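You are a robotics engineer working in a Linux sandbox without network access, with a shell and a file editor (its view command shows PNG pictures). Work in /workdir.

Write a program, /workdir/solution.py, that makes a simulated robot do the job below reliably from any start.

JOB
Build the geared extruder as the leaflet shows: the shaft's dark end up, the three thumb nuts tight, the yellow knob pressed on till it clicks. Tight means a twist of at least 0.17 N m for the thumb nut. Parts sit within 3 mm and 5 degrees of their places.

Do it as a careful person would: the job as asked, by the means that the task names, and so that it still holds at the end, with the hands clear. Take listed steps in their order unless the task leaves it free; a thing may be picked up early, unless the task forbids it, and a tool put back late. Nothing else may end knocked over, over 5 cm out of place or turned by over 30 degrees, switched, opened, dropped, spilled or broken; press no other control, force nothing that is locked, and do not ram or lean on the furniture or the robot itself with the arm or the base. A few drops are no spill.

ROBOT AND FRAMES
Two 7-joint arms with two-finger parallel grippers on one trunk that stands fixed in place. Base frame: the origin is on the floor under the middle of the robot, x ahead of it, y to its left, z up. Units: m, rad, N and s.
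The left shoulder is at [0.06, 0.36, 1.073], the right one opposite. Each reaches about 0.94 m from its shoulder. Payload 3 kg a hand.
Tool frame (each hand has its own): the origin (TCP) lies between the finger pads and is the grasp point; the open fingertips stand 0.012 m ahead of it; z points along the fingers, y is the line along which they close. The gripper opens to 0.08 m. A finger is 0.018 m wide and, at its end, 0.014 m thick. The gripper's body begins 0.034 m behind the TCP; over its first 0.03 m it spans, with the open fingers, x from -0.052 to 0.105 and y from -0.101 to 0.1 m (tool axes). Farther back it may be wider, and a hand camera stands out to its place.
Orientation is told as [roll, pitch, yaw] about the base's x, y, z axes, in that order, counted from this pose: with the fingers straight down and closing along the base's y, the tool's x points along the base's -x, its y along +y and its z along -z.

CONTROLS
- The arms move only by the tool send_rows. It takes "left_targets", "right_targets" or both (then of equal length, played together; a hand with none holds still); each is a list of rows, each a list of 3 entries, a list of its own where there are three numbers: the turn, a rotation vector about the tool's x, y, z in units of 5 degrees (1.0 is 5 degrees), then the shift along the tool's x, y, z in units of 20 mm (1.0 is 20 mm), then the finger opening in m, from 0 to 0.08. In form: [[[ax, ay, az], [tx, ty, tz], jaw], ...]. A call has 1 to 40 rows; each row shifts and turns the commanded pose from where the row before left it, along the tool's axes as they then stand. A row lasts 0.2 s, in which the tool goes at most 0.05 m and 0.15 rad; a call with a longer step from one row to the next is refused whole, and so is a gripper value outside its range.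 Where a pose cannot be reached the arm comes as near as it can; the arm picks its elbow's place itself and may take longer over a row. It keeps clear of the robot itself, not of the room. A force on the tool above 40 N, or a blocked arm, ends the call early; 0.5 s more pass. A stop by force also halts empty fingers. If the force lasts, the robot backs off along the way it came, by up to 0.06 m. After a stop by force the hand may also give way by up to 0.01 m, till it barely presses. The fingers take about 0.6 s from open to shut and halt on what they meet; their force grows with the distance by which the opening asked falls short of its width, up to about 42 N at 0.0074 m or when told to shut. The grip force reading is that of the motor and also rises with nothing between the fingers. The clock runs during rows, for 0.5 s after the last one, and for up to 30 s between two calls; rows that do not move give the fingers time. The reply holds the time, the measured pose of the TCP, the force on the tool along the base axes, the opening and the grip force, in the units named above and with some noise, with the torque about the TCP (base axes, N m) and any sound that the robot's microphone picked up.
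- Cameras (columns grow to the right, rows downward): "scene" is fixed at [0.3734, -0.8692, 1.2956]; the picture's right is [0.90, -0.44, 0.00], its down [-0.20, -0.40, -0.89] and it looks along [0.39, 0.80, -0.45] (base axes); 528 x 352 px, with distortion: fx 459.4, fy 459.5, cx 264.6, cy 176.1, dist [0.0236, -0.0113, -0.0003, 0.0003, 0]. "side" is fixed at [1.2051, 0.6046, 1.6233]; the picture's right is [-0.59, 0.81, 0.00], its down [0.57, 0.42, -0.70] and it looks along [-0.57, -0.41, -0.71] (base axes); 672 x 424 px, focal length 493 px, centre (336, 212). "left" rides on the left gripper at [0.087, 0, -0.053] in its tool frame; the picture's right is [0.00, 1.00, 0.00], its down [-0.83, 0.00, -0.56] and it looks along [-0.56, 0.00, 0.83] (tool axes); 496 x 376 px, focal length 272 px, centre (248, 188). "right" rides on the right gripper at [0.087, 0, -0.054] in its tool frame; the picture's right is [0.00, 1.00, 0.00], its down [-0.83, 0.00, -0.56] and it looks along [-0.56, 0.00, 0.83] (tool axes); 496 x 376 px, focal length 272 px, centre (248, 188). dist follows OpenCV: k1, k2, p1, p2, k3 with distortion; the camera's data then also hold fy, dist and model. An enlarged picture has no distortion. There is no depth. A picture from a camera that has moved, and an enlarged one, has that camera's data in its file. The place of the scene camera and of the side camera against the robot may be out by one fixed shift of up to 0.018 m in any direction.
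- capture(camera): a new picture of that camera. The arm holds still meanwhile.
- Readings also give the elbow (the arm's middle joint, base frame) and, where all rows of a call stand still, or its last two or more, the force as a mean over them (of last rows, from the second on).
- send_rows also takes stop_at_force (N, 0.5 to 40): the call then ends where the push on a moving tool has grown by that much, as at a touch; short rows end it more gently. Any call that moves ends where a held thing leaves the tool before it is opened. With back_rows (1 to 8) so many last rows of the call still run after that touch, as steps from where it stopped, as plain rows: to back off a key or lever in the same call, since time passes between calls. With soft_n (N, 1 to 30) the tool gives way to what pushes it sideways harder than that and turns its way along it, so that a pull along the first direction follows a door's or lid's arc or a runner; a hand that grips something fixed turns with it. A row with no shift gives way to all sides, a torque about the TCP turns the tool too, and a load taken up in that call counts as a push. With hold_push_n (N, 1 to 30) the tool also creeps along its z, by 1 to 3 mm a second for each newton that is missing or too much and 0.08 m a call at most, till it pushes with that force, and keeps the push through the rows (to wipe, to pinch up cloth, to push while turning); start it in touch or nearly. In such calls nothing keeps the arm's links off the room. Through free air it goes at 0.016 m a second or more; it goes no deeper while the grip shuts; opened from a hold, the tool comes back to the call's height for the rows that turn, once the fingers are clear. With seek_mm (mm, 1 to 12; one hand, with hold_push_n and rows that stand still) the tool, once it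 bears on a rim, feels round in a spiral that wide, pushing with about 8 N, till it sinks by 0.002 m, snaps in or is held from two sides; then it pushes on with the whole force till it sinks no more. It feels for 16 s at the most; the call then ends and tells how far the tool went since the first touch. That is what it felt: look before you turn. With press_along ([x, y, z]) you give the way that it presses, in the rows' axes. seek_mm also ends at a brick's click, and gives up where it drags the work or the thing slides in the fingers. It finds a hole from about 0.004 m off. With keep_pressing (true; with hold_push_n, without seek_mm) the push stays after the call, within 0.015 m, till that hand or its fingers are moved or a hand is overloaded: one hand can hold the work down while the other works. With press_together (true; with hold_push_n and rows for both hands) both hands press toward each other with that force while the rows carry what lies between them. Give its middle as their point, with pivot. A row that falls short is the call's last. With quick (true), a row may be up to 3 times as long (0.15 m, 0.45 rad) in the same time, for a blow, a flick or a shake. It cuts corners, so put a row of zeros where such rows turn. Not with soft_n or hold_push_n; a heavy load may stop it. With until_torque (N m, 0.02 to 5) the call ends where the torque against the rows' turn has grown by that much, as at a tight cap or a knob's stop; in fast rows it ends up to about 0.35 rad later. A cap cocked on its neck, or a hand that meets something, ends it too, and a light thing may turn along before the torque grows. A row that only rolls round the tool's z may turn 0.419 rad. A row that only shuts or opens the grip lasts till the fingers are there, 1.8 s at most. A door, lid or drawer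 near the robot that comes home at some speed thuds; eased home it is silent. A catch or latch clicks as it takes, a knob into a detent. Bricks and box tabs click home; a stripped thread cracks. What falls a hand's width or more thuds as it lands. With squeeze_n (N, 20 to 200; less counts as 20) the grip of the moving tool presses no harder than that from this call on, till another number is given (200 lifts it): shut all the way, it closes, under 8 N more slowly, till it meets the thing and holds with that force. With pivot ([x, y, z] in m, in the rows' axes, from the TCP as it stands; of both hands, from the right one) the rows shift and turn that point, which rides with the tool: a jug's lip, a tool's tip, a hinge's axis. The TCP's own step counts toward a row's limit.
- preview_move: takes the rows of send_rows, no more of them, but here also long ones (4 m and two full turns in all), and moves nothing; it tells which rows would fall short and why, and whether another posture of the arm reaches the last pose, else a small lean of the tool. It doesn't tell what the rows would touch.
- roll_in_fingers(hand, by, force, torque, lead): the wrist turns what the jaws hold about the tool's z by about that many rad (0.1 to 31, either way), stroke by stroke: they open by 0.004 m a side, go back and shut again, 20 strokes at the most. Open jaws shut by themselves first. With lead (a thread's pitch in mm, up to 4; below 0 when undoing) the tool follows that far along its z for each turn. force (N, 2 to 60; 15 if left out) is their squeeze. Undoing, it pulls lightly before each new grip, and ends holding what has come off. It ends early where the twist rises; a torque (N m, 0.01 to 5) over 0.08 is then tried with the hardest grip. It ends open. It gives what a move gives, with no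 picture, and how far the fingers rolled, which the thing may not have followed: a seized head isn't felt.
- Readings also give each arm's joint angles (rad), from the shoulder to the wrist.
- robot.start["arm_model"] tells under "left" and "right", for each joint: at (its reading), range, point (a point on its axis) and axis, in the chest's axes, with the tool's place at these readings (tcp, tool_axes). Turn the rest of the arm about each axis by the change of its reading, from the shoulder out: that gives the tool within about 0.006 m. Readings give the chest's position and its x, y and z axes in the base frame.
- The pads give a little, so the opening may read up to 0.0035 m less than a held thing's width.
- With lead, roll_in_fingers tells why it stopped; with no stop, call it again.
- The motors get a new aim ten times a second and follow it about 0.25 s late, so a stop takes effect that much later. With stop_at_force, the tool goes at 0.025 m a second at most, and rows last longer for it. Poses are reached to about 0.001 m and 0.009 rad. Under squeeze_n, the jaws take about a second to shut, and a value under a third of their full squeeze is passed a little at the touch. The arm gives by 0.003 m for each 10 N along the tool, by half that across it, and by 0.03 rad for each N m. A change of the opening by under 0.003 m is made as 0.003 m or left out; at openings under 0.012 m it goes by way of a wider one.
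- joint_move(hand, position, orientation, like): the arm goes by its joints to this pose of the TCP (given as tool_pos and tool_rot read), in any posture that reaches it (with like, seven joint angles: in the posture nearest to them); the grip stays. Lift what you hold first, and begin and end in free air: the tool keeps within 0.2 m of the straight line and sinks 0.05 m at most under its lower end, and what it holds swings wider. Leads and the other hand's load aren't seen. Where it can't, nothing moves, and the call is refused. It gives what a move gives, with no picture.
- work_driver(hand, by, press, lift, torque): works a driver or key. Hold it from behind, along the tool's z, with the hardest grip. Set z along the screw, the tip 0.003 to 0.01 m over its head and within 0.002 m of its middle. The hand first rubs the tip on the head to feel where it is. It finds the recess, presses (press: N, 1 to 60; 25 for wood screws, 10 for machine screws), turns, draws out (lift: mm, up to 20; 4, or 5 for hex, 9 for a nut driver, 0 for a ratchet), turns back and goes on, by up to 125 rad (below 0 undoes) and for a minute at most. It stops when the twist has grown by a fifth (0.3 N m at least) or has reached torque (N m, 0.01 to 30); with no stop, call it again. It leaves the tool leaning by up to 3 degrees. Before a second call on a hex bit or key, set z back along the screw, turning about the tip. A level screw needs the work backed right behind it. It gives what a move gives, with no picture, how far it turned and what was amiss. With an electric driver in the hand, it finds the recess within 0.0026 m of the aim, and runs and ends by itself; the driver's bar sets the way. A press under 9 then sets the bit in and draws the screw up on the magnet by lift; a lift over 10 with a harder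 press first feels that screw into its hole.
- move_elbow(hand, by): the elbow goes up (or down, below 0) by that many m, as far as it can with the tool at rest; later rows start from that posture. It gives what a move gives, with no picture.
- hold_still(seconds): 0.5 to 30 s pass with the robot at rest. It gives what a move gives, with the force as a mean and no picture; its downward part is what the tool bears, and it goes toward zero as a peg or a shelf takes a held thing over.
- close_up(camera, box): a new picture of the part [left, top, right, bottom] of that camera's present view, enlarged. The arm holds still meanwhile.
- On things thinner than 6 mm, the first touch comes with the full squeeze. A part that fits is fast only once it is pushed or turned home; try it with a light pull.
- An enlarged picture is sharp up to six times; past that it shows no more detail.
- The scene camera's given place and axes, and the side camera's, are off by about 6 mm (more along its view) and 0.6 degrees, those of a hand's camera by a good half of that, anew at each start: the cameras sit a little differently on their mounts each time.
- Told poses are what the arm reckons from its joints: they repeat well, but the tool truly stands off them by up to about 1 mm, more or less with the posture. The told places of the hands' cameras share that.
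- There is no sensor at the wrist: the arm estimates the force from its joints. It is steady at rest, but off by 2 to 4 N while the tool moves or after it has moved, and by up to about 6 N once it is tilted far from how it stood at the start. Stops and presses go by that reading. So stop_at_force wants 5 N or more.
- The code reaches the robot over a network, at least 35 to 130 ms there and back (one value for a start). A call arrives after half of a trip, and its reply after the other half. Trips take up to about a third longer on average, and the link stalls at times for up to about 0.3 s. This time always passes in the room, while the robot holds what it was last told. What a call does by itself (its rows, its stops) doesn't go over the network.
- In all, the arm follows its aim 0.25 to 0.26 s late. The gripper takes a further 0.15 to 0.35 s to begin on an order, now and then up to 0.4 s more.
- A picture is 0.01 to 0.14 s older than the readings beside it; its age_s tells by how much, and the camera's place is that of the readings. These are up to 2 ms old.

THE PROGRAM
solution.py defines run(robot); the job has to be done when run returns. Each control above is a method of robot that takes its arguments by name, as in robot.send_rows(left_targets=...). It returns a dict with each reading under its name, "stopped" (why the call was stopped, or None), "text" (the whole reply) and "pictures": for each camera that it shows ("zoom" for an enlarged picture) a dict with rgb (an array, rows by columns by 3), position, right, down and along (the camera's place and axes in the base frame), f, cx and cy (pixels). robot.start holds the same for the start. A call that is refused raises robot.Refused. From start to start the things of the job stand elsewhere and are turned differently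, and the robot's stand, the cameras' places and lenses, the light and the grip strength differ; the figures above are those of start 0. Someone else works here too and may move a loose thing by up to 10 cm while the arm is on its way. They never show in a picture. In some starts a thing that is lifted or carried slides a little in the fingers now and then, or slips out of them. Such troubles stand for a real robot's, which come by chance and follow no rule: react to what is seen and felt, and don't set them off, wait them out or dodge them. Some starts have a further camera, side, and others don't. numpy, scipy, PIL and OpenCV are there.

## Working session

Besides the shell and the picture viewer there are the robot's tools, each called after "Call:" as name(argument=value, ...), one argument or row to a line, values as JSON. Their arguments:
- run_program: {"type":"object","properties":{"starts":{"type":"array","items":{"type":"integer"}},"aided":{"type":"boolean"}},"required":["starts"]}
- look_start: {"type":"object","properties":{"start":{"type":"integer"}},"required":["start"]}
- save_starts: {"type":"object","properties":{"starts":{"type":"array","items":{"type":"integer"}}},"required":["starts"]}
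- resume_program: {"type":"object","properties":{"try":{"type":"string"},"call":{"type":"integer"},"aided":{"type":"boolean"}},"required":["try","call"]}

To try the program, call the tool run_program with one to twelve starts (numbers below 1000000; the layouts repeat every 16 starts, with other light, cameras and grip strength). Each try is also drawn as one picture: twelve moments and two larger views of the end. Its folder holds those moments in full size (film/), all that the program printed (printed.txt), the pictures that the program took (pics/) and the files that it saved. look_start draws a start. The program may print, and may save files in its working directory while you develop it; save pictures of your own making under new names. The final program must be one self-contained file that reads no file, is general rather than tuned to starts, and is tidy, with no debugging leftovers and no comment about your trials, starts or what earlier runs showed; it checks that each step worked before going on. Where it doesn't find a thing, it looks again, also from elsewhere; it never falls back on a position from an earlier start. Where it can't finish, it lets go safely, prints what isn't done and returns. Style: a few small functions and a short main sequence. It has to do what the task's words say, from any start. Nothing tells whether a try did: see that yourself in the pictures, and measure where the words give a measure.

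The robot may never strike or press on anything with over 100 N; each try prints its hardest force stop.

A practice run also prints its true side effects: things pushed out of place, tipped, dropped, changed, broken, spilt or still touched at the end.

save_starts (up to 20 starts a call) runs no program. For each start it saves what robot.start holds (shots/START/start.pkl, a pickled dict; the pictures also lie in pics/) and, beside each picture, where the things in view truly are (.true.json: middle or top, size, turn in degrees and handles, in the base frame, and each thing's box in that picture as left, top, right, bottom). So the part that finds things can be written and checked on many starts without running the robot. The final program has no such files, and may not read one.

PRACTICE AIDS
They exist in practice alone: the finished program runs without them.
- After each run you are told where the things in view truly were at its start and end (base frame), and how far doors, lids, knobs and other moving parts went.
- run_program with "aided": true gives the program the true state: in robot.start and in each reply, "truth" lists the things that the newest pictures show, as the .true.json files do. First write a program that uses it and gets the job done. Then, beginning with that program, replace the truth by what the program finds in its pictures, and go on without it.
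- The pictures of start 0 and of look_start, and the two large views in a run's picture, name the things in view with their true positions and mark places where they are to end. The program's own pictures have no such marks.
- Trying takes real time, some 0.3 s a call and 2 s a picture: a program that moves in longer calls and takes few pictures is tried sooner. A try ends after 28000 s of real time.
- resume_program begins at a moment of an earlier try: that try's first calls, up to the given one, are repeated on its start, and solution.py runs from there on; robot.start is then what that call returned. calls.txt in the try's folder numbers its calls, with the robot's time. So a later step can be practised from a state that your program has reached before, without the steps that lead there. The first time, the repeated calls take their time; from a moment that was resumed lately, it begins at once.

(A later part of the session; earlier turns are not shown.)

```bash
cd /workdir; cat dev/plan.py dev/bench.py
```

```text
from arm import *
from kit import *

GAP = 1.8 * MM
PITCHES = [0] + [sign * a for a in (4, 8, 12, 16, 22, 29, 36, 44, 52, 62, 74) for sign in (1, -1)]
DEPTHS = (4, 5.3, 7, 9.5, 13, 18, 25)
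FLIP = pose(turn=np.pi * X)
Grasp = namedtuple("Grasp", "cost tool width")
Plan = namedtuple("Plan", "cost arm grasp start goal")


def raised(T, height):
    return pose(height * Z) @ T


def tilt_of(T):
    return np.arccos(np.clip(T[..., 2, 2], -1, 1))


def crowding(gap):
    return np.where(gap > .7 * MM, (2 * MM / np.maximum(gap, .1 * MM)) ** 2, np.inf)


@cache
def grasps_of(kind, depths=DEPTHS):
    found = []
    for x, y, z0, z1, width, heading in kind.grips:
        top = pose(np.array([x, y, z1]) * MM, np.radians(heading) * Z)
        line = apply(top, -np.arange(.125, z1 - z0, .25)[:, None] * Z * MM)
        choices = list(product(np.radians(PITCHES), (-7.5, -5, -2.5, 0, 2.5, 5, 7.5), depths))
        tools = np.array([top @ pose(turn=pitch * Y) @ FINGERS_DOWN for pitch, _, _ in choices])
        for tool, (_, offset, depth) in zip(tools, choices):
            tip = min(apply(tool, np.array([(side * 9, 0, 12.4) for side in (1, -1)]) * MM)[:, 2])
            tool[:3, 3] = apply(top, (-depth * MM - tip + top[2, 3]) * Z) - tool[:3, :3] @ (offset * MM * X + 12.4 * MM * Z) * (1, 1, 0)
        gaps = hand_clearance(tools, width * MM + 2 * GAP, kind.cloud)
        for tool, gap, (pitch, _, _) in zip(tools, gaps, choices):
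            across, _, along = apply(inv(tool), line).T / MM
            held = across[(abs(across) < 8.5) & (along > -5) & (along < 12.4)]
            if len(held) >= 11:
                lever = norm(apply(inv(tool), kind.shape.middle)[:2]) / .02
                cost = (18 / len(held)) ** 2 + (held.mean() / 7) ** 2 + (pitch / .45) ** 2 + crowding(gap) / 2 + lever
                found.append(Grasp(float(cost), tool, width * MM))
    return sorted((g for g in found if g.cost < np.inf), key=lambda g: g.cost)


def alike(kind, T):
    poses = T @ kind.spins
    return np.vstack([poses, poses @ pose(kind.height * Z) @ FLIP]) if kind.reversible else poses


class Room:
    def __init__(self, base, things, near):
        clouds = [apply(base, JIG_CLOUD), apply(base, BASE.cloud), *[apply(t.T, t.kind.cloud) for t in things]]
        points = np.vstack(clouds)
        distance = norm(points[:, :2] - near[:2], axis=1)
        self.base, self.points = base, points[(distance < .06) | (distance < .15) & (np.arange(len(points)) % 3 == 0)]

    def clearance(self, tools, jaw, enough=.008):
        local = inv(self.base) @ tools
        _, y, z = (local[:, :3, :3] @ hand_corners(jaw).T + local[:, :3, 3:]).transpose(1, 0, 2)
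        height = z - TABLE_TOP * MM
        leaflet = np.where(height < .32, .16 + .4 * height - y, 1)
        return np.minimum(hand_clearance(tools, jaw, self.points, enough), np.minimum(height, leaflet).min(1))

    def cheapest(self, arm, tools, jaw, costs, limit):
        costs = costs + np.maximum(arm.strain(tools), arm.strain(raised(tools, .06)))
        order = np.argsort(costs)
        best, choice = limit, None
        for k in np.array_split(order, len(order) // 12 + 1):
            k = k[costs[k] < best]
            if len(k):
                total = costs[k] + crowding(self.clearance(tools[k], jaw))
                for j in np.argsort(total):
                    if total[j] < best and self.clearance(np.array([raised(tools[k[j]], h) for h in (.005, .012, .025)]), jaw).min() > .7 * MM:
                        best, choice = total[j], k[j]
        return best, choice


def best_plan(arms, grasps, starts, here, goals, goal_costs, there, limit=40):
    best = Plan(limit, None, None, None, None)
    for grasp in grasps:
        if grasp.cost >= best.cost:
            break
        jaw = grasp.width + 2 * GAP
        for arm in arms:
            picks, places = starts @ grasp.tool, goals @ grasp.tool
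            pick_costs = np.where(tilt_of(picks) > np.radians(125), (abs(picks[:, 2, 1]) / .15) ** 2, np.inf)
            spare = best.cost - grasp.cost
            least = (pick_costs + arm.strain(picks)).min()
            place_cost, goal = there.cheapest(arm, places, jaw, goal_costs, spare - least)
            if goal is not None:
                pick_cost, start = here.cheapest(arm, picks, jaw, pick_costs, spare - place_cost)
                if start is not None:
                    best = Plan(grasp.cost + pick_cost + place_cost, arm, grasp, starts[start], goals[goal])
    return best if best.arm else None
from plan import *
from scipy.optimize import least_squares
from dbg import trace  #D

CUBE = np.array(list(product((-1, 1), repeat=3)))
COARSE = (4, 4, 3, 3, 2, 2, 1, 1, 1, .5, .5, .5, .25, .25, .25, .12, .12)
FINE = COARSE[5:]
LEANS = np.array([pose(turn=a * Z) @ pose(turn=p * Y) @ FINGERS_DOWN for a, p in product(np.radians(range(0, 360, 15)), np.radians(range(-20, 56, 5)))])


class Trouble(Exception):
    pass


class Thing:
    def __init__(self, kind, T):
        self.kind, self.T, self.seated = kind, T, False

    @property
    def middle(self):
        return apply(self.T, self.kind.shape.middle)

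    def extent(self, margin):
        return (apply(self.T, self.kind.cloud[::7])[:, None] + margin * CUBE).reshape(-1, 3)


@cache
def fingers(jaw):
    return shape_of(*[box(*(spans * [[1], [side], [1]] / MM).ravel()) for spans in hand_boxes(jaw)[:len(FINGER) + 1] for side in (1, -1)], spacing=50)


def lookouts(arm, target, distance):
    tools = LEANS.copy()
    cameras = tools @ arm.mount
    tools[:, :3, 3] = target - distance * cameras[:, :3, 2] - cameras[:, :3, 3]
    return tools[arm.strain(tools) < np.inf]


class Bench:
    def __init__(self, robot):
        self.arms = [Arm(robot, "left"), Arm(robot, "right")]
        self.base, self.things = None, []

    def room(self, near, without=None):
        return Room(self.base.T, [t for t in self.things if t is not without], near)

    def move_base(self, T):
        for thing in self.things:
            if thing.seated:
                thing.T = T @ inv(self.base.T) @ thing.T
        self.base.T = T

    def travel(self, arm, goal, load=np.zeros((0, 3))):
        for other in self.arms:
            if other is not arm and abs(other.tool[1, 3]) < .4 or other is not arm and other.tool[0, 3] > .6:
                self.travel_alone(other, other.posed([.5, .45 * other.side, 1.02], -Z, other.posture(other.tool)[2]))
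        return self.travel_alone(arm, goal, load)

    def travel_alone(self, arm, goal, load=np.zeros((0, 3))):
        points = np.vstack([hand_corners(arm.jaw), load])
        floor = self.base.T[2, 3] + .09 if self.base else .9
        way = [raised(T, max(0, floor - apply(T, points)[:, 2].min())) for T in [arm.aim, *arm.path(arm.aim, goal, .06)]]
        rise, drop = (arm.path(A, B, .04) if norm(A - B) > .005 else [] for A, B in ((arm.aim, way[0]), (way[-1], goal)))
        return arm.send(arm.rows(rise + way + way[-1:] * bool(drop) + drop + [goal] * 3, 3), quick=True)

    def view(self, arm, points):
        picture = arm.picture(points)
        view = View(picture, camera_pose(picture) @ arm.trim)
        view.tool = camera_pose(picture) @ inv(arm.mount)
        view.blockers = [(fingers(arm.width), view.tool)]
        return view

    def measure(self, thing, views, spread, blurs=FINE, reach=(0, 0, 0), guesses=None):
        others = [(t.kind.shape, t.T) for t in [self.base, *self.things] if t is not thing and norm(t.middle - thing.middle) < .09]
        guesses = [T @ phase for T in guesses or [thing.T] for phase in thing.kind.phases]
        starts = ranked(views, thing.kind.shape, guesses, reach, .6 * MM, others)[:3]
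        T, score = max((fit(views, thing.kind.shape, T, spread, blurs, others) for _, T in starts), key=lambda found: found[1])
        trace(thing, views, T, score, others)  #D
        return T, score

    def calibrate(self, arm):
        tools = lookouts(arm, self.base.middle, .2)
        tools = tools[(self.room(self.base.middle).clearance(tools, .08, .03) > .025) & ((tools @ arm.mount)[:, 2, 2] < -.7)]
        chosen = [tools[np.argmin(arm.posture(tools)[2])]]
        while len(chosen) < 5:
            apart = np.min([norm((tools - T)[:, :3, 0], axis=1) + 2 * norm((tools - T)[:, :3, 2], axis=1) for T in chosen], 0)
            chosen.append(tools[np.argmax(apart - .2 * arm.strain(tools))])
        chosen.sort(key=lambda T: arm.posture(T)[2], reverse=bool(arm.posture(arm.tool)[2] > -.8))
        sights = []
        for tool in chosen:
            self.travel(arm, tool)
            view = self.view(arm, self.base.extent(.006))
            T, score = self.measure(self.base, [view], (.006, .03), COARSE)
            if score > .5:
                sights.append((view.T, inv(view.T) @ T))

        def misses(x):
            seen = [camera @ pose(x[:3], x[3:6]) @ base for camera, base in sights]
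            mean = nudged(self.base.T, x[6:])
            return np.concatenate([np.r_[(T - mean)[:3, 3] / .0005, turn_of(T @ inv(mean)) / .002] for T in seen] + [x[:3] / .003, x[3:6] / .006])

        x = least_squares(misses, np.zeros(12), x_scale=MM, loss="soft_l1").x
        print('  calibration', arm.name, x[:3] / MM, np.degrees(x[3:6]), 'base', x[6:9] / MM, np.degrees(x[9:]), 'rms', misses(x)[:-6].reshape(-1, 6).std(0) * np.repeat([.5, .115], 3))  #D
        arm.trim = arm.trim @ pose(x[:3], x[3:6])
        self.move_base(nudged(self.base.T, x[6:]))
```

```bash
cd /workdir; cat dev/sight.py dev/work.py
```

```text
from bench import *

STATIONS = np.arange(-.585, .6, .13)


def overhead(bench, y):
    arm = bench.arms[int(y <= 0)]
    arm.jaw = .08
    bench.travel(arm, pose((.71, y, 1.04), .14 * Y) @ FINGERS_DOWN)
    return arm


def patch(x0, x1, y, width):
    return np.array(list(product((x0, x1), (y - width / 2, y + width / 2), (.75,))))


def find_base(bench):
    for y in (-.05, .05, -.2, .2):
        view = bench.view(overhead(bench, y), patch(.68, .92, y, .46))
        guesses = [pose((.8, y, .8), a * Z) for a in np.radians(range(-120, -59, 6))]
        starts = ranked([view], BASE.shape, guesses, (.1, .2, 0), 3 * MM)[:3]
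        T, score = max((fit([view], BASE.shape, T, (.006, .006, .01, .01, .01, .1), COARSE) for _, T in starts), key=lambda found: found[1])
        trace(Thing(BASE, T), [view], T, score)  #D
        if score > .5:
            return Thing(BASE, T)
    raise Trouble("the extruder base is not in sight")


def scan(bench):
    views = []
    for y in sorted(STATIONS, key=lambda y: (y < 0, -abs(y))):
        arm = overhead(bench, y)
        views += [bench.view(arm, patch(x0, x1, y, .3)) for x0, x1 in ((.6, .8), (.76, .97))]
    return views
from sight import *
from dbg import show, note  #D

Seat = namedtuple("Seat", "kind at entry drops on_shaft press_jaw", defaults=(False, None))
STEPS = [Seat(BEARING, (0, 0, -6), 0, (4,), False, 0),
         Seat(SHAFT, (0, 0, -6), 1, (0,)),
         Seat(GEAR, (0, 0, 1), SHAFT_TOP, (0, 3, 6), True),
         Seat(PINION, (-35, 0, 1), 21, (0, 2, 4)),
         Seat(ROLLER, (0, 0, 17), SHAFT_TOP, (0, 3, 6, 10), True),
         Seat(SLEEVE, (0, 0, 28), SHAFT_TOP, (0, 3, 6), True),
         Seat(SPACER, (-62, 0, 0), POST_TOP, (0, 3, 6)),
         Seat(IDLER, (24, 0, 0), POST_TOP, (0, 3, 6)),
         Seat(BEARING, (19.7, 0, 18.4), 27.9, (7.5,), False, .01),
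         Seat(COVER, (0, 0, 36.6), POST_TOP, (0, 2, 4)),
         Seat(BEARING, (0, 0, 39.6), SHAFT_TOP, (4,), True, .013),
         *[Seat(NUT, (*at, 45.6), POST_TOP, (5,)) for at in POSTS],
         Seat(KNOB, (0, 0, 49), SHAFT_TOP, (4,), True)]
HOVER = 75


def nearest(poses, T):
    return poses[np.argmin(norm((poses - T)[:, :3, :3], axis=(1, 2)))]


def seat_pose(bench, seat):
    spin = 0
    if seat.kind is PINION:
        x, y, _ = (inv(bench.base.T) @ next(t.T for t in bench.things if t.kind is GEAR))[:3, 0]
        spin = ((np.pi - np.arctan2(y, x)) * len(GEAR.spins) - np.pi) / len(PINION.spins)
    return bench.base.T @ pose(np.array(seat.at) * MM, spin * Z)


def plan_to_seat(bench, thing, T, seat, limit=40):
    home = seat_pose(bench, seat)
    goals = np.vstack([raised(home @ thing.kind.spins, h * MM) for h in seat.drops])
    costs = np.repeat(np.linspace(0, 1.4, len(seat.drops)) ** 2, len(thing.kind.spins))
    grasps = grasps_of(thing.kind, (3.3, 3.8)) if seat.kind is BEARING else grasps_of(thing.kind)
    return best_plan(bench.arms, grasps, alike(thing.kind, T), bench.room(T[:3, 3], thing), goals, costs, bench.room(home[:3, 3], thing), limit)


def free_spot(bench, thing):
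    spots = apply(bench.base.T, np.array([(x, -150, TABLE_TOP) for x in range(-160, 161, 10)]) * MM)
    taken = np.vstack([apply(t.T, t.kind.cloud) for t in [bench.base, *bench.things] if t is not thing])
    space = norm(spots[:, None, :2] - taken[:, :2], axis=2).min(1)
    return spots[np.argmax(np.minimum(space, .05 + thing.kind.shape.radius) - .1 * abs(spots[:, 1]))]


def plan_to_table(bench, thing, spot):
    goals, costs = [], []
    for tilt, cost in [(0, 0)]:
        for sign in (1, -1)[:1 + (tilt > 0)]:
            leaning = pose(turn=np.radians(sign * tilt) * Y)
            leaning[2, 3] = -apply(leaning, thing.kind.cloud)[:, 2].min()
            goals += list(pose(spot) @ rotations(48) @ leaning)
            costs += [cost] * 48
    return best_plan(bench.arms, grasps_of(thing.kind), alike(thing.kind, thing.T), bench.room(thing.middle, thing), np.array(goals), np.array(costs), bench.room(spot, thing))


def choose_plan(bench, thing, seat):
    direct = plan_to_seat(bench, thing, thing.T, seat)
    if direct and direct.cost < 6:
        return direct, True
    spot = free_spot(bench, thing)
    later, first = plan_to_seat(bench, thing, pose(spot), seat), plan_to_table(bench, thing, spot)
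    print('   costs', [p and round(float(p.cost), 1) for p in (direct, later, first)])  #D
    if first and later and (not direct or later.cost + first.cost / 2 + 2 < direct.cost):
        return first, False
    return direct, True


def height_over(arm, goal):
    return (arm.tool - goal)[2, 3]


def glide(arm, goal, careful=(0,), lean=np.zeros(3), force=8):
    poses, left = [], max(1e-6, (arm.aim - goal)[2, 3])
    while left > 0:
        left -= MM if any(-3 * MM < left - h < 5 * MM for h in careful) else 4 * MM
        poses.append(pose((Z + lean) * max(left, 0)) @ goal)
    return arm.send(arm.rows(poses), stop_at_force=force)


def feel_round(arm, depth):
    centre, turns = arm.aim, np.sqrt(np.arange(1, 29) / 3.5)
    spiral = .9 * MM * turns[:, None] * np.c_[np.cos(2 * np.pi * turns), np.sin(2 * np.pi * turns)]
    arm.press(10)
    for stretch in np.split(spiral, 7):
        note(arm, 'feel', centre)  #D
        if arm.tool[2, 3] < depth:
            break
        arm.press(6, [pose((x, y, (arm.aim - centre)[2, 3])) @ centre for x, y in stretch])
    return arm.tool[2, 3] < depth


def slide_down(arm, goal, entry, lean, slack):
    for _ in range(4):
        glide(arm, goal, (0, entry), lean)
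        note(arm, 'slid', goal)  #D
        if height_over(arm, goal) < slack:
            return
        if not feel_round(arm, max(arm.tool[2, 3] - 3 * MM, goal[2, 3] + slack)):
            break
        if height_over(arm, goal) < slack:
            return
        goal = pose((arm.tool - goal)[:3, 3] - (Z + lean) * height_over(arm, goal)) @ goal
    raise Trouble("it does not slide on")


def pick(bench, thing, plan):
    arm, grasp = plan.arm, plan.grasp
    arm.jaw = min(.08, grasp.width + .04)
    bench.travel(arm, raised(plan.start @ grasp.tool, .04))
    thing.T, score = bench.measure(thing, [bench.view(arm, thing.extent(.008))], (.002, .002, .0007, .03, .03, .1), reach=(.007, .007, 0))
    if score < .35:
        raise Trouble("it is not where it was")
    start = nearest(alike(thing.kind, thing.T), plan.start)
    tool, room = start @ grasp.tool, bench.room(thing.middle, thing)
    jaws = np.minimum(.08, grasp.width + 2 * GAP + np.arange(4) * 2 * MM)
    arm.jaw = float(jaws[np.argmax([min(room.clearance(tool[None], jaw)[0], 2 * MM) + jaw / 100 for jaw in jaws])])
    arm.move(raised(tool, .03))
    glide(arm, tool)
    note(arm, 'at grasp', tool)  #D
    arm.grip(0)
    held = inv(arm.tool) @ start
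    arm.move(raised(arm.aim, .02), step=.004, stop_at_force=25)
    note(arm, 'lifted', tool)  #D
    if arm.width < grasp.width - .004:
        raise Trouble("the fingers missed it")
    return held


def check_hold(bench, arm, thing, held):
    thing.T = arm.tool @ held
    view = bench.view(arm, thing.extent(.008))
    thing.T = view.tool @ held
    thing.T, score = bench.measure(thing, [view], (.0006, .03), reach=(0, 0, .016))
    print('   in hand', (inv(view.tool) @ thing.T - held)[:3, 3] / MM, 'tool', (inv(view.tool) @ thing.T)[:3, 3] / MM)  #D
    return inv(view.tool) @ thing.T


def release(arm, width):
    arm.grip(width + 2 * GAP)
    arm.move(raised(arm.aim, .03), step=.004, stop_at_force=15)


def set_down(bench, thing, plan, held):
    arm = plan.arm
    bench.travel(arm, raised(plan.goal, .02) @ inv(held), apply(held, thing.kind.cloud))
    glide(arm, raised(plan.goal, -.0005) @ inv(held))
    thing.T = arm.tool @ held
    release(arm, plan.grasp.width)


def look_at_base(bench, arm):
    view = bench.view(arm, bench.base.extent(.004))
    base = bench.base.T
    whole = joined([(BASE.shape, np.eye(4))] + [(t.kind.shape, inv(base) @ t.T) for t in bench.things if t.seated and t.kind in (IDLER, COVER)])
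    others = [(t.kind.shape, t.T) for t in bench.things if t.kind not in (IDLER, COVER) and norm(t.middle - bench.base.middle) < .09]
    T, score = fit([view], whole, ranked([view], whole, [base], (.005, .005, 0), .6 * MM, others)[0][1], (.002, .002, .001, .007, .007, .02), FINE, others)
    trace(bench.base, [view], T, score, others, whole)  #D
    bench.move_base(T)
    return view


def insert(bench, thing, plan, held, seat):
    arm, local = plan.arm, inv(bench.base.T) @ plan.goal
    bench.travel(arm, raised(plan.goal, HOVER * MM - local[2, 3]) @ inv(held), apply(held, thing.kind.cloud))
    held = check_hold(bench, arm, thing, held)
    view = look_at_base(bench, arm)
    goal, entry = bench.base.T @ local, seat.entry * MM - local[2, 3]
    lean = np.zeros(3)
    if seat.on_shaft:
        shaft = next(t for t in bench.things if t.kind is SHAFT)
        shaft.T = bench.measure(shaft, [view], (.0002, .03))[0]
        lean = (apply(shaft.T, SHAFT.height * Z) - apply(bench.base.T, SHAFT_TOP * MM * Z)) * (1, 1, 0) / entry
        print('   shaft lean', lean * entry / MM)  #D
    tool = goal @ inv(held)
    slide_down(arm, tool, entry, lean, .9 * MM if seat.kind is BEARING else 2 * MM)
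    thing.T, thing.seated = raised(goal, seat.at[2] * MM - local[2, 3]), True
    return held


def height_off(bench, arm, thing, seat):
    arm.move(raised(arm.aim, max(0, bench.base.T[2, 3] + .088 - arm.aim[2, 3])))
    arm.jaw = min(.08, arm.jaw + .03)
    arm.wait(3)
    view = look_at_base(bench, arm)
    guesses = tilts(thing.T, (14,) if seat.press_jaw == 0 else (), about=thing.kind.shape.middle)
    T, score = bench.measure(thing, [view], (.0005, .0005, .002, .04, .04, .1), reach=(0, 0, .03), guesses=guesses)
    print('   seated at', (inv(bench.base.T) @ T)[:3, 3] / MM - seat.at)  #D
    return T


def push_home(bench, thing, seat):
    top = raised(seat_pose(bench, seat), thing.kind.height)
    pitches = np.radians(PITCHES)
    pokes = np.array([pose(turn=p * Y) @ FINGERS_DOWN @ pose(-np.array([-5 * np.sign(p), 0, 12.4]) * MM) for p in pitches])
    tools = (top @ rotations(48)[:, None] @ pokes).reshape(-1, 4, 4)
    room = bench.room(top[:3, 3], thing)
    options = [(*room.cheapest(arm, raised(tools, 3 * MM), seat.press_jaw, np.tile((pitches / .12) ** 2, 48), 40), arm) for arm in bench.arms]
    cost, k, arm = min(options, key=lambda option: option[0])
    local = inv(bench.base.T) @ tools[k]
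    print('   push', arm.name, 'cost %.1f' % cost, 'pitch', PITCHES[k % len(PITCHES)])  #D
    arm.jaw = .05
    bench.travel(arm, raised(tools[k], .04))
    look_at_base(bench, arm)
    tool = bench.base.T @ local
    arm.grip(seat.press_jaw)
    glide(arm, raised(tool, 4 * MM))
    arm.shove(28)
    note(arm, 'pushed', tool)  #D
    arm.move(raised(arm.aim, .04), step=.008)
    return arm


def swept(axis, tool, angles):
    return [axis @ pose(turn=a * Z) @ inv(axis) @ tool for a in angles]


def widest_stroke(bench, thing, seat, arms):
    home, step = pose(seat_pose(bench, seat)[:3, 3], thing.T[:3, :3]), 2 * np.pi / 36
    room, best = bench.room(thing.middle, thing), (-np.inf,)
    for grasp, arm in product(grasps_of(NUT, (10,))[:50], arms):
        tools = home @ rotations(36) @ grasp.tool
        free = arm.strain(tools) < .8
        if free.any():
            free[free] = room.clearance(tools[free], grasp.width + 6 * MM) > 2 * MM
        for first in range(0, 36, 3):
            span = (np.argmin(np.r_[np.roll(free, -first), False]) - 1) // 3 * 3
            best = max(best, (min(span, 21) - grasp.cost, arm, tools[(first + span) % 36], span * step, grasp), key=lambda b: b[0])
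    return best[1:]


def mount(bench, seat):
    thing = min((t for t in bench.things if t.kind is seat.kind and not t.seated), key=lambda t: norm(t.middle - bench.base.middle))
    while True:
        plan, direct = choose_plan(bench, thing, seat)
        G = plan.grasp.tool; tl = inv(bench.base.T) @ plan.goal @ G  #D
        print(thing.kind.name, 'direct' if direct else 'staging', plan.arm.name, 'cost %.1f' % plan.cost, 'pitch %.0f' % np.degrees(np.arctan2(G[2, 0], -G[2, 2])), 'tcp', G[:3, 3] / MM, 'z %.1f' % ((inv(bench.base.T) @ plan.goal)[2, 3] / MM), 'closing %.0f' % np.degrees(np.arctan2(tl[1, 1], tl[0, 1])), 'call', plan.arm.robot.n)  #D
        held = pick(bench, thing, plan)
        if direct:
            break
        set_down(bench, thing, plan, held)
    arm = plan.arm
    held = insert(bench, thing, plan, held, seat)
    if seat.kind in (NUT, KNOB):
        return thing, plan, held
    release(arm, plan.grasp.width)
    T = height_off(bench, arm, thing, seat)
    if seat.press_jaw is not None:
        T = height_off(bench, push_home(bench, thing, seat), thing, seat)
    if thing.kind is GEAR:
        thing.T = T
```

```bash
cd /workdir; cat dev/dbg.py dev/truthy.py dev/t_plan.py dev/t_scan.py dev/lg; echo ------; cat runs/019_start10/solution.py; echo ------; cat runs/027_start10/solution.py; echo -----; cat solution.py
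```

```text
import os
for k in ('OMP_NUM_THREADS','OPENBLAS_NUM_THREADS'): os.environ[k]='1'
import sys; sys.path.insert(0,'/workdir/dev')
import pickle, numpy as np, cv2
from PIL import Image
def load(n): return pickle.load(open(n+'.pkl','rb'))
def camT(c):
    from scipy.spatial.transform import Rotation
    T=np.eye(4); T[:3,:3]=Rotation.from_matrix(np.c_[c['right'],c['down'],c['along']]).as_matrix(); T[:3,3]=c['position']; return T
def overlay(view,items,s=2,gain=1.3,rot=True,text=None,others=()):
    im=cv2.resize(np.clip(view.rgb*float(gain),0,255).astype('u1'),None,fx=s,fy=s,interpolation=cv2.INTER_CUBIC)
    for j,(shape,T) in enumerate(items):
        k,uv,al,w=view.outline(shape,T,others)[:4]
        for p in uv: cv2.circle(im,tuple(np.round(((p+.5)*s-.5)*16).astype(int)),int(8*s**.7),[(255,0,255),(0,255,0),(0,128,255)][j%3],-1,cv2.LINE_AA,4)
    im=np.ascontiguousarray(im[::-1,::-1]) if rot else im
    if text: cv2.putText(im,text,(4,16),0,.55,(0,0,0),3); cv2.putText(im,text,(4,16),0,.55,(255,255,255),1)
    return im
def tile(ims,out='/workdir/pics/a.png',cols=3):
    w=max(i.shape[1] for i in ims); h=max(i.shape[0] for i in ims)
    W=np.zeros((h*((len(ims)+cols-1)//cols),w*cols,3),'u1')
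    for k,i in enumerate(ims): W[h*(k//cols):h*(k//cols)+i.shape[0],w*(k%cols):w*(k%cols)+i.shape[1]]=i
    Image.fromarray(W).save(out)
def tune(G,build,params,views,Ts,fixed=(),rounds=6,blurs=(.5,.5,.3,.3,.2,.2,.12,.12,.12,.12),pose_spread=(.004,.05)):
    """refine the dimensions of a parametric shape; every view has its own pose"""
    params=dict(params); free=[k for k in params if k not in fixed]
    for blur in blurs:
        S=build(**params); n=len(free); A=np.eye(n)/(1.)**2; b=np.zeros(n); D=[]
        from scipy.spatial import cKDTree
        for key in free:
            S2=build(**{**params,key:params[key]+.02})
            _,i=cKDTree(np.c_[S2.points,S2.tangents*1e-3,S2.n1*1e-3,S2.n2*1e-3]).query(np.c_[S.points,S.tangents*1e-3,S.n1*1e-3,S.n2*1e-3])
            d=S2.points[i]-S.points; d-=S.tangents*np.sum(d*S.tangents,1)[:,None]; d[np.linalg.norm(d,axis=1)>1e-4]=0
            D.append(d/.02)
        D=np.array(D); keep=[]; sc=[]
        for v,T in zip(views,Ts):
            k=v.outline(S,T)[0]; J,m,w,hit,tot=G.normal_terms(v,S,T,blur*1e-3)[:5]; sc.append(hit/tot)
            Jp=np.einsum('pnk,nk->np',D[:,k]@T[:3,:3].T,J[:,:3])
            H=J.T@(J*w[:,None])+np.diag(np.repeat(pose_spread,3)**-2.); B=J.T@(Jp*w[:,None]); g=J.T@(w*m); Hi=np.linalg.inv(H)
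            A+=Jp.T@(Jp*w[:,None])-B.T@Hi@B; b+=Jp.T@(w*m)-B.T@Hi@g; keep.append((Hi,B,g))
        x=np.linalg.solve(A,b)
        for j,key in enumerate(free): params[key]+=x[j]
        Ts=[G.nudged(T,Hi@(g-B@x)) for T,(Hi,B,g) in zip(Ts,keep)]
    sd=np.sqrt(np.diag(np.linalg.inv(A)))
    print({k:'%.2f(%.2f)'%(params[k],s) for k,s in zip(free,sd)},np.round(sc,2))
    return params,Ts
def keep(arm,name,*a):
    c=dict(arm.picture(*a)); c['hand']=arm.name; c['tool']=arm.tool; c['width']=arm.width; c['mount']=arm.mount
    pickle.dump(c,open(name+'.pkl','wb')); Image.fromarray(c['rgb']).save(name+'.png'); return c
def show(arm,tag=''):
    r=arm.reading; h=arm.name
    print(tag,'t%.0f'%r['time_s'],np.round(np.array(r[h+'_tool_pos'])*1e3,1),r[h+'_tool_rot'],'F',r[h+'_force'],'T',r[h+'_wrist_torque'],'w',r[h+'_width'],r[h+'_grasp_force'],r['stopped'] or '')
COUNT=[0]
def trace(thing,views,T,score,others=(),shape=None):
    import geo as G
    COUNT[0]+=1; v=views[-1]; v.others=others
    name='f%03d_%s'%(COUNT[0],thing.kind.name.split()[-1])
    print('    %s score %.2f moved %s turned %s at %s tilt %.1f'%(name,score,np.round((T-thing.T)[:3,3]*1e3,2),np.round(np.degrees(G.turn_of(T@np.linalg.inv(thing.T))),1),np.round(T[:3,3]*1e3,1),np.degrees(np.arccos(min(1,T[2,2])))))
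    Image.fromarray(overlay(v,[(shape or thing.kind.shape,T)],s=1,text=name+' %.2f'%score,others=others)).save(name+'.jpg',quality=90)
class Spy:
    def __init__(s,robot,verbose=True): s.robot=robot; s.start=robot.start; s.Refused=robot.Refused; s.n=0; s.last=robot.start; s.verbose=verbose
    def __getattr__(s,name):
        def f(**kw):
            r=getattr(s.robot,name)(**kw); s.n+=1
            if 'time_s' in r: s.last=r
            if 'time_s' in r:
                ex=[l for l in r['text'].splitlines() if not l.startswith(('time_s','left_','right_','chest','stopped','left j','right j','stops so far')) and name!='close_up']
                if ex: print('    [call %d says: %s]'%(s.n,' | '.join(ex)[:300]))
            if r.get('stopped'): print('    [call %d stopped: %s]'%(s.n,r['stopped'].replace('the force on the tool changed by as much as was asked','force').split('; the commanded')[0]))
            return r
        return f
def checkpoint(b,robot,name):
    pickle.dump(dict(call=robot.n,trims=[a.trim for a in b.arms],mounts=[a.mount for a in b.arms],lens=[a.lens for a in b.arms],jaws=[a.jaw for a in b.arms],base=b.base.T,things=[(t.kind.name,t.T,t.seated) for t in b.things],last=robot.last),open('ck_%s.pkl'%name,'wb'))
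    print('== checkpoint',name,'call',robot.n,'t %.0f'%robot.last['time_s'])

cv2.setNumThreads(1)
def restore(robot,path):
    import work as W
    c=pickle.load(open(path,'rb')); robot=Spy(robot); robot.n=c['call']
    st=dict(c['last']); st.update({k:v for k,v in robot.start.items() if k!='pictures'}); s0=pickle.load(open('/workdir/shots/0/start.pkl','rb'))
    st['arm_model']=s0['arm_model']; st['pictures']=dict(zip(('left','right'),c['lens'])); robot.start=robot.last=st
    b=W.Bench(robot); K={k.name:k for k in W.KINDS}
    for a,t,m,j in zip(b.arms,c['trims'],c['mounts'],c['jaws']): a.trim,a.mount,a.jaw=t,m,j
    b.base=W.Thing(W.BASE,c['base'])
    for n,T,s in c['things']: t=W.Thing(K[n],T); t.seated=s; b.things.append(t)
    return robot,b

def note(arm,tag,ref):
    import geo as G
    r=arm.reading; h=arm.name; t=r.get('text',''); t=t[:t.index('time_s')].strip() if 'time_s' in t else ''
    print('   %-8s'%tag,np.round((arm.tool-ref)[:3,3]*1e3,1),np.round(np.degrees(G.turn_of(arm.tool@np.linalg.inv(ref))),1),'F',r[h+'_force'],'w',r[h+'_width'],'c%d t%.0f'%(arm.robot.n,r['time_s']),{k:v for k,v in r.items() if 'sound' in k} or '')
def pack(v): return dict(rgb=v.rgb,T=v.T,f=v.f,cx=v.centre[0]+.5,cy=v.centre[1]+.5,tool=v.tool)
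def unpack(c):
    import bench as B
    v=B.View(c,c['T'].copy()); v.tool=c['tool']; v.blockers=[(B.fingers(.08),v.tool)]; return v
import json,glob,pickle
from plan import *
NAMES={'sealed bearing':BEARING,'drive shaft':SHAFT,'large gear':GEAR,'pinion':PINION,'brass drive roller':ROLLER,'nylon sleeve':SLEEVE,'idler bridge':IDLER,'long spacer':SPACER,'bearing cover':COVER,'thumb nut':NUT,'feed knob':KNOB,'extruder base':BASE}
def layout(s):
    T={}
    for f in glob.glob(f'/workdir/shots/{s%16}/pics/*.true.json'):
        for t in json.load(open(f))['things']: T[(t['name'],tuple(t['centre']))]=t
    return [t for t in T.values() if t['name'] in NAMES]
def rough(t):
    k=NAMES[t['name']]; R=pose(turn=np.radians(t['yaw'])*Z)
    m=k.shape.middle if k is not BASE else np.array([-.019,0,.002])
    return k,pose(np.array(t['centre'])-R[:3,:3]@m,R[:3,:3])
class Robot:
    def __init__(s,n): s.start=pickle.load(open(f'/workdir/shots/{n%16}/start.pkl','rb'))
import sys,time
from dbg import *
from work import *
from truthy import *
np.set_printoptions(precision=1,suppress=True,linewidth=150)
def world(s):
    b=Bench(Robot(s)); L=layout(s)
    b.things=[Thing(*rough(t)) for t in L if t['name']!='extruder base']
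    cover=[t for t in b.things if t.kind is COVER][0]; b.base=Thing(BASE,pose([.795,cover.T[1,3]+.228,.798],-np.pi/2*Z)); return b
if __name__=='__main__':
  for s in map(int,sys.argv[1:]):
    b=world(s); print('layout',s,b.base.T[:3,3])
    for seat in STEPS:
        thing=min((t for t in b.things if t.kind is seat.kind and not t.seated), key=lambda t: norm(t.middle - b.base.middle)); t0=time.time()
        for _ in range(3):
            plan,direct=choose_plan(b,thing,seat)
            if not plan: print(thing.kind.name,'NO PLAN'); break
            G=plan.grasp.tool; tl=inv(b.base.T)@plan.goal@G
            print('%-13s'%thing.kind.name,'direct' if direct else 'staging',plan.arm.name,'cost %.1f'%plan.cost,'g %.1f'%plan.grasp.cost,'pitch %.0f'%np.degrees(np.arctan2(G[2,0],-G[2,2])),'tcp',G[:3,3]/MM,'z %.1f'%((inv(b.base.T)@plan.goal)[2,3]/MM),'closing %.0f'%np.degrees(np.arctan2(tl[1,1],tl[0,1])),'%.1fs'%(time.time()-t0))
            thing.T=plan.goal
            if direct: break
        thing.T=seat_pose(b,seat); thing.seated=True
import sys,time,glob
from dbg import *
from work import *
from truthy import *
np.set_printoptions(precision=1,suppress=True,linewidth=170)
def scan_of(s):
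    c=pickle.load(open(sorted(glob.glob('/workdir/runs/*_start%d/scan.pkl'%s))[-1],'rb'))
    return c['base'],[v for v in map(unpack,c['views']) if abs(v.T[1,3]-c['base'][1,3])<.53]
#!/bin/bash
# compact log view: lg RUN [from-pattern]
sed -n "/${2:-checkpoint 0 }/,\$p" /workdir/runs/$1/log.txt | grep -v "_base score 0.[6-9]\|^wall\|at grasp\|stopped: stopped in row\|stops so far" | sed 's/ turned \[[^]]*\] at \[[^]]*\]//; s/  */ /g' | cut -c1-170
------
import sys,time; sys.path.insert(0,'/workdir/dev')
from dbg import *
from work import *
from truthy import rough,NAMES
np.set_printoptions(precision=2,suppress=True,linewidth=150)
def run(robot):
    sys.stdout=open('log.txt','w',buffering=1)
    robot=Spy(robot); b=Bench(robot)
    L=robot.start['truth']; L=L['things'] if isinstance(L,dict) else L
    b.things=[Thing(*rough(t)) for t in L if t['name'] in NAMES and t['name']!='extruder base']
    cover=[t for t in b.things if t.kind is COVER][0]; b.base=Thing(BASE,pose([.795,cover.T[1,3]+.228,.798],-np.pi/2*Z))
    for a in b.arms[::-1]: b.calibrate(a)
    for i,seat in enumerate(STEPS[:11]):
        checkpoint(b,robot,i); print('wall',time.strftime('%X'),'cpu %.0f'%time.process_time())
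        try: mount(b,seat)
        except Trouble as e: print('TROUBLE',e); return
    checkpoint(b,robot,i+1)
------
import sys,time; sys.path.insert(0,'/workdir/dev')
from dbg import *
from work import *
np.set_printoptions(precision=2,suppress=True,linewidth=190)
def run(robot):
    sys.stdout=open('log.txt','w',buffering=1)
    print(time.strftime('%X'))
    robot,b=restore(robot,'/workdir/runs/024_start10/ck_13.pkl')
    held,goal,axis,first,span,g=pickle.load(open('/workdir/runs/024_start10/hold15.pkl','rb'))
    arm=b.arms[1]; name='right'; arm.jaw=0.
    thing=[t for t in b.things if t.kind is NUT and t.seated][0]
    tz=lambda: arm.tool[:3,2]@np.array(arm.reading[name+'_wrist_torque'])
    send=lambda rows,**o: arm.call('send_rows',**{name+'_targets':rows},**o)['stopped']
    def look():
        v=b.view(arm,thing.extent(.008)); T,sc=b.measure(thing,[v],(.001,.001,.001,.01,.01,.2),reach=(0,0,.003)); thing.T=T
        print('   nut at',(T-goal)[:3,3]/MM,'phase %.1f'%(np.degrees(np.arctan2(T[1,0],T[0,0]))%30),[t for t in arm.reading.get('truth',[]) if 0]); return T
    arm.grip(.032)
    arm.move(raised(arm.aim,.04))
    seat=STEPS[14]
    thing = min((t for t in b.things if t.kind is seat.kind and not t.seated), key=lambda t: norm(t.middle - b.base.middle))
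    plan,direct=choose_plan(b,thing,seat); G=plan.grasp.tool
    print(direct,plan.arm.name,plan.cost,'pitch %.0f' % np.degrees(np.arctan2(G[2, 0], -G[2, 2])), 'tcp', G[:3, 3] / MM)
    held=pick(b,thing,plan); arm=plan.arm
    local=inv(b.base.T)@plan.goal
    b.travel(arm, raised(plan.goal, HOVER * MM - local[2, 3]) @ inv(held), apply(held, thing.kind.cloud))
    held = check_hold(b, arm, thing, held); look_at_base(b,arm)
    goal=raised(b.base.T@local,46.6*MM-local[2,3]); tool=goal@inv(held)
    thing.T=goal; thing.seated=True
    checkpoint(b,robot,14)
    glide(arm,tool,(0,4*MM,9*MM),force=6); note(arm,'down',tool)
    arm.shove(27); note(arm,'shoved',tool); print(arm.reading['text'])
    release(arm,plan.grasp.width); height_off(b,arm,thing,seat)
-----
import sys,time; sys.path.insert(0,'/workdir/dev')
from dbg import *
from work import *
np.set_printoptions(precision=2,suppress=True,linewidth=190)
def run(robot):
    sys.stdout=open('log.txt','w',buffering=1); print(time.strftime('%X'))
    robot=Spy(robot); b=Bench(robot)
    b.base=find_base(b)
    for a in b.arms[::-1]: b.calibrate(a)
    print(time.strftime('%X'))
    pickle.dump(dict(base=b.base.T,views=[pack(v) for v in scan(b)]),open('scan.pkl','wb'))
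    checkpoint(b,robot,0); print(time.strftime('%X'),time.process_time())
```

```bash
cd /workdir; ls; ls runs; ls runs/028_start0 runs/028_start0/pics; cat runs/024_start10/solution.py; ls shots/0 shots/0/pics; head -c 1500 shots/0/pics/*scene*.true.json
```

```text
dev
pics
runs
shots
solution.py
start0
002_start0
003_start0
004_start0
005_start1
006_start8
007_start8
008_start0
008_start13
008_start6
009_start7
010_start7
010_start8
011_start7
012_start7
013_start7
014_start7
014_start8
015_start8
016_start10
016_start8
017_start10
018_start10
019_start10
019_start7
019_start8
020_start10
021_start10
022_start10
023_start10
024_start10
025_start10
026_start10
027_start10
028_start0
028_start1
028_start11
028_start12
028_start13
028_start2
028_start3
028_start4
028_start5
028_start6
028_start7
028_start9
runs/028_start0:
calls.txt
ck_0.pkl
f001_base.jpg
f002_base.jpg
f003_base.jpg
f004_base.jpg
f005_base.jpg
f006_base.jpg
f007_base.jpg
f008_base.jpg
f009_base.jpg
f010_base.jpg
f011_base.jpg
film
film.png
log.txt
pics
printed.txt
scan.pkl
solution.py

runs/028_start0/pics:
000_left.json
000_left.png
000_right.json
000_right.png
000_scene.json
000_scene.png
000_side.json
000_side.png
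002_zoom.json
002_zoom.png
005_zoom.json
005_zoom.png
007_zoom.json
007_zoom.png
010_zoom.json
010_zoom.png
012_zoom.json
012_zoom.png
014_zoom.json
014_zoom.png
018_zoom.json
018_zoom.png
021_zoom.json
021_zoom.png
023_zoom.json
023_zoom.png
026_zoom.json
026_zoom.png
028_zoom.json
028_zoom.png
031_zoom.json
031_zoom.png
032_zoom.json
032_zoom.png
034_zoom.json
034_zoom.png
035_zoom.json
035_zoom.png
037_zoom.json
037_zoom.png
038_zoom.json
038_zoom.png
041_zoom.json
041_zoom.png
042_zoom.json
042_zoom.png
044_zoom.json
044_zoom.png
045_zoom.json
045_zoom.png
049_zoom.json
049_zoom.png
050_zoom.json
050_zoom.png
053_zoom.json
053_zoom.png
054_zoom.json
054_zoom.png
056_zoom.json
056_zoom.png
057_zoom.json
057_zoom.png
059_zoom.json
059_zoom.png
060_zoom.json
060_zoom.png
063_zoom.json
063_zoom.png
064_zoom.json
064_zoom.png
import sys,time; sys.path.insert(0,'/workdir/dev')
from dbg import *
from work import *
np.set_printoptions(precision=2,suppress=True,linewidth=150)
def run(robot):
    sys.stdout=open('log.txt','w',buffering=1)
    robot,b=restore(robot,'/workdir/runs/021_start10/ck_12.pkl'); robot.n=251
    arm=b.arms[1]; arm.jaw=0; seat=STEPS[11]
    thing=[t for t in b.things if t.kind is NUT and t.seated][0]
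    goal=thing.T; name='right'; held=inv(arm.tool)@pose([.0004,.0002,.006])@goal
    axis=pose(goal[:3,3])
    def log(tag):
        r=arm.reading; n=arm.tool@held; F=np.array(r[name+'_force']); Tq=arm.tool[:3,:3].T@np.array(r[name+'_wrist_torque'])
        print('%-8s'%tag,(n-goal)[:3,3]/MM,'yaw %.0f'%np.degrees(np.arctan2(arm.tool[1,1],arm.tool[0,1])),'F',F,'Ttool',Tq,'w',arm.width,'c%d t%.1f'%(robot.n,r['time_s']),time.strftime('%X'))
    tools=swept(axis,arm.tool,-np.radians(np.arange(0,55,5)))
    arm.press(4,tools); log('turn')
    arm.move(raised(arm.aim,.003)); log('ease')
    release(arm,.024); thing.T=raised(arm.tool@held,(goal-arm.tool@held)[2,3]+.006)
    thing.T=height_off(b,arm,thing,seat); z=(thing.T-goal)[2,3]; thing.T=raised(thing.T,-z)
    arm,first,span,g=widest_stroke(b,thing,seat,b.arms); name=arm.name; G=g.tool; thing.T=raised(thing.T,z)
    print(name,np.degrees(span),'pitch %.0f'%np.degrees(np.arctan2(G[2,0],-G[2,2])),G[:3,3]/MM,g.cost)
    held=inv(G); goal=seat_pose(b,seat); axis=pose(goal[:3,3])
    arm.jaw=g.width+.008; b.travel(arm,raised(first,.03)); glide(arm,first); arm.wait(2); log('there')
    send=lambda rows,**o: arm.call('send_rows',**{name+'_targets':rows},**o)['stopped']
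    def look():
        v=b.view(arm,thing.extent(.008)); T,sc=b.measure(thing,[v],(.001,.001,.001,.01,.01,.2),reach=(0,0,.003)); thing.T=T
        print('   nut at',(T-goal)[:3,3]/MM); return T
    turned=0
    for s in range(24):
        if s%3==0 or z<.0012:
            T=look(); z=(T-goal)[2,3]; d=(T-axis)[:3,3]*(1,1,0); axis=pose(d)@axis; first=pose(d)@first
            print('   turned',np.degrees(turned)); checkpoint(b,robot,'s%d'%s); pickle.dump((held,goal,axis,first,span,g),open('hold%d.pkl'%s,'wb'))
            arm.aim=arm.tool
            if norm((arm.aim-first)[:3,3])>.0005: arm.move(first); log('centred')
            arm.aim=first
        if z<.0007: break
        tools=swept(axis,first,-np.linspace(0,span,int(span/.28)+2))
        arm.jaw=0.
        st=send([STILL+[0.]]+arm.rows(tools[1:],3),until_torque=.4,quick=True); log('turned'); turned+=span
        if st: arm.wait(3); log('still'); break
        arm.jaw=float(g.width+.008)
        send([STILL+[arm.jaw]]+arm.rows(tools[-2::-1],3),quick=True); log('back')
    checkpoint(b,robot,13)
shots/0:
pics
start.pkl

shots/0/pics:
000_left.json
000_left.png
000_left.true.json
000_right.json
000_right.png
000_right.true.json
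000_scene.json
000_scene.png
000_scene.true.json
000_side.json
000_side.png
000_side.true.json
{"time_s": 0.0, "things": [{"name": "sealed bearing", "centre": [0.745, 0.125, 0.758], "size": [0.022, 0.022, 0.007], "yaw": -90.0, "tilt": 0, "foot_top_z": [0.755, 0.762], "box": [215, 170, 224, 176]}, {"name": "sealed bearing", "centre": [0.745, 0.185, 0.758], "size": [0.022, 0.022, 0.007], "yaw": -90.0, "tilt": 0, "foot_top_z": [0.755, 0.762], "box": [207, 162, 216, 167]}, {"name": "sealed bearing", "centre": [0.745, 0.245, 0.758], "size": [0.022, 0.022, 0.007], "yaw": -90.0, "tilt": 0, "foot_top_z": [0.755, 0.762], "box": [200, 153, 208, 158]}, {"name": "drive shaft", "centre": [0.745, 0.305, 0.78], "size": [0.008, 0.008, 0.062], "yaw": -90.0, "tilt": 0, "foot_top_z": [0.749, 0.811], "box": [194, 130, 198, 146]}, {"name": "large gear", "centre": [0.815, 0.242, 0.76], "size": [0.055, 0.055, 0.016], "yaw": -76.0, "tilt": 7, "foot_top_z": [0.749, 0.772], "box": [218, 147, 238, 157]}, {"name": "pinion", "centre": [0.707, 0.194, 0.758], "size": [0.019, 0.019, 0.018], "yaw": 47.0, "tilt": 0, "foot_top_z": [0.749, 0.767], "box": [194, 162, 201, 170]}, {"name": "brass drive roller", "centre": [0.804, 0.343, 0.754], "size": [0.014, 0.014, 0.011], "yaw": 28.0, "tilt": 0, "foot_top_z": [0.749, 0.76], "box": [209, 138, 215, 144]}, {"name": "nylon sleeve", "centre": [0.855, 0.295, 0.759], "size": [0.014, 0.014, 0.008], "yaw": -90.0, "tilt": 0, "foot_top_z": [0.755, 0.763]}, {"name": "idler bridge", "centre": [0.811, 0.099, 0.767], "size": [0.028, 0.08, 0.037], "yaw": 77.0, "tilt": 0, 
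```

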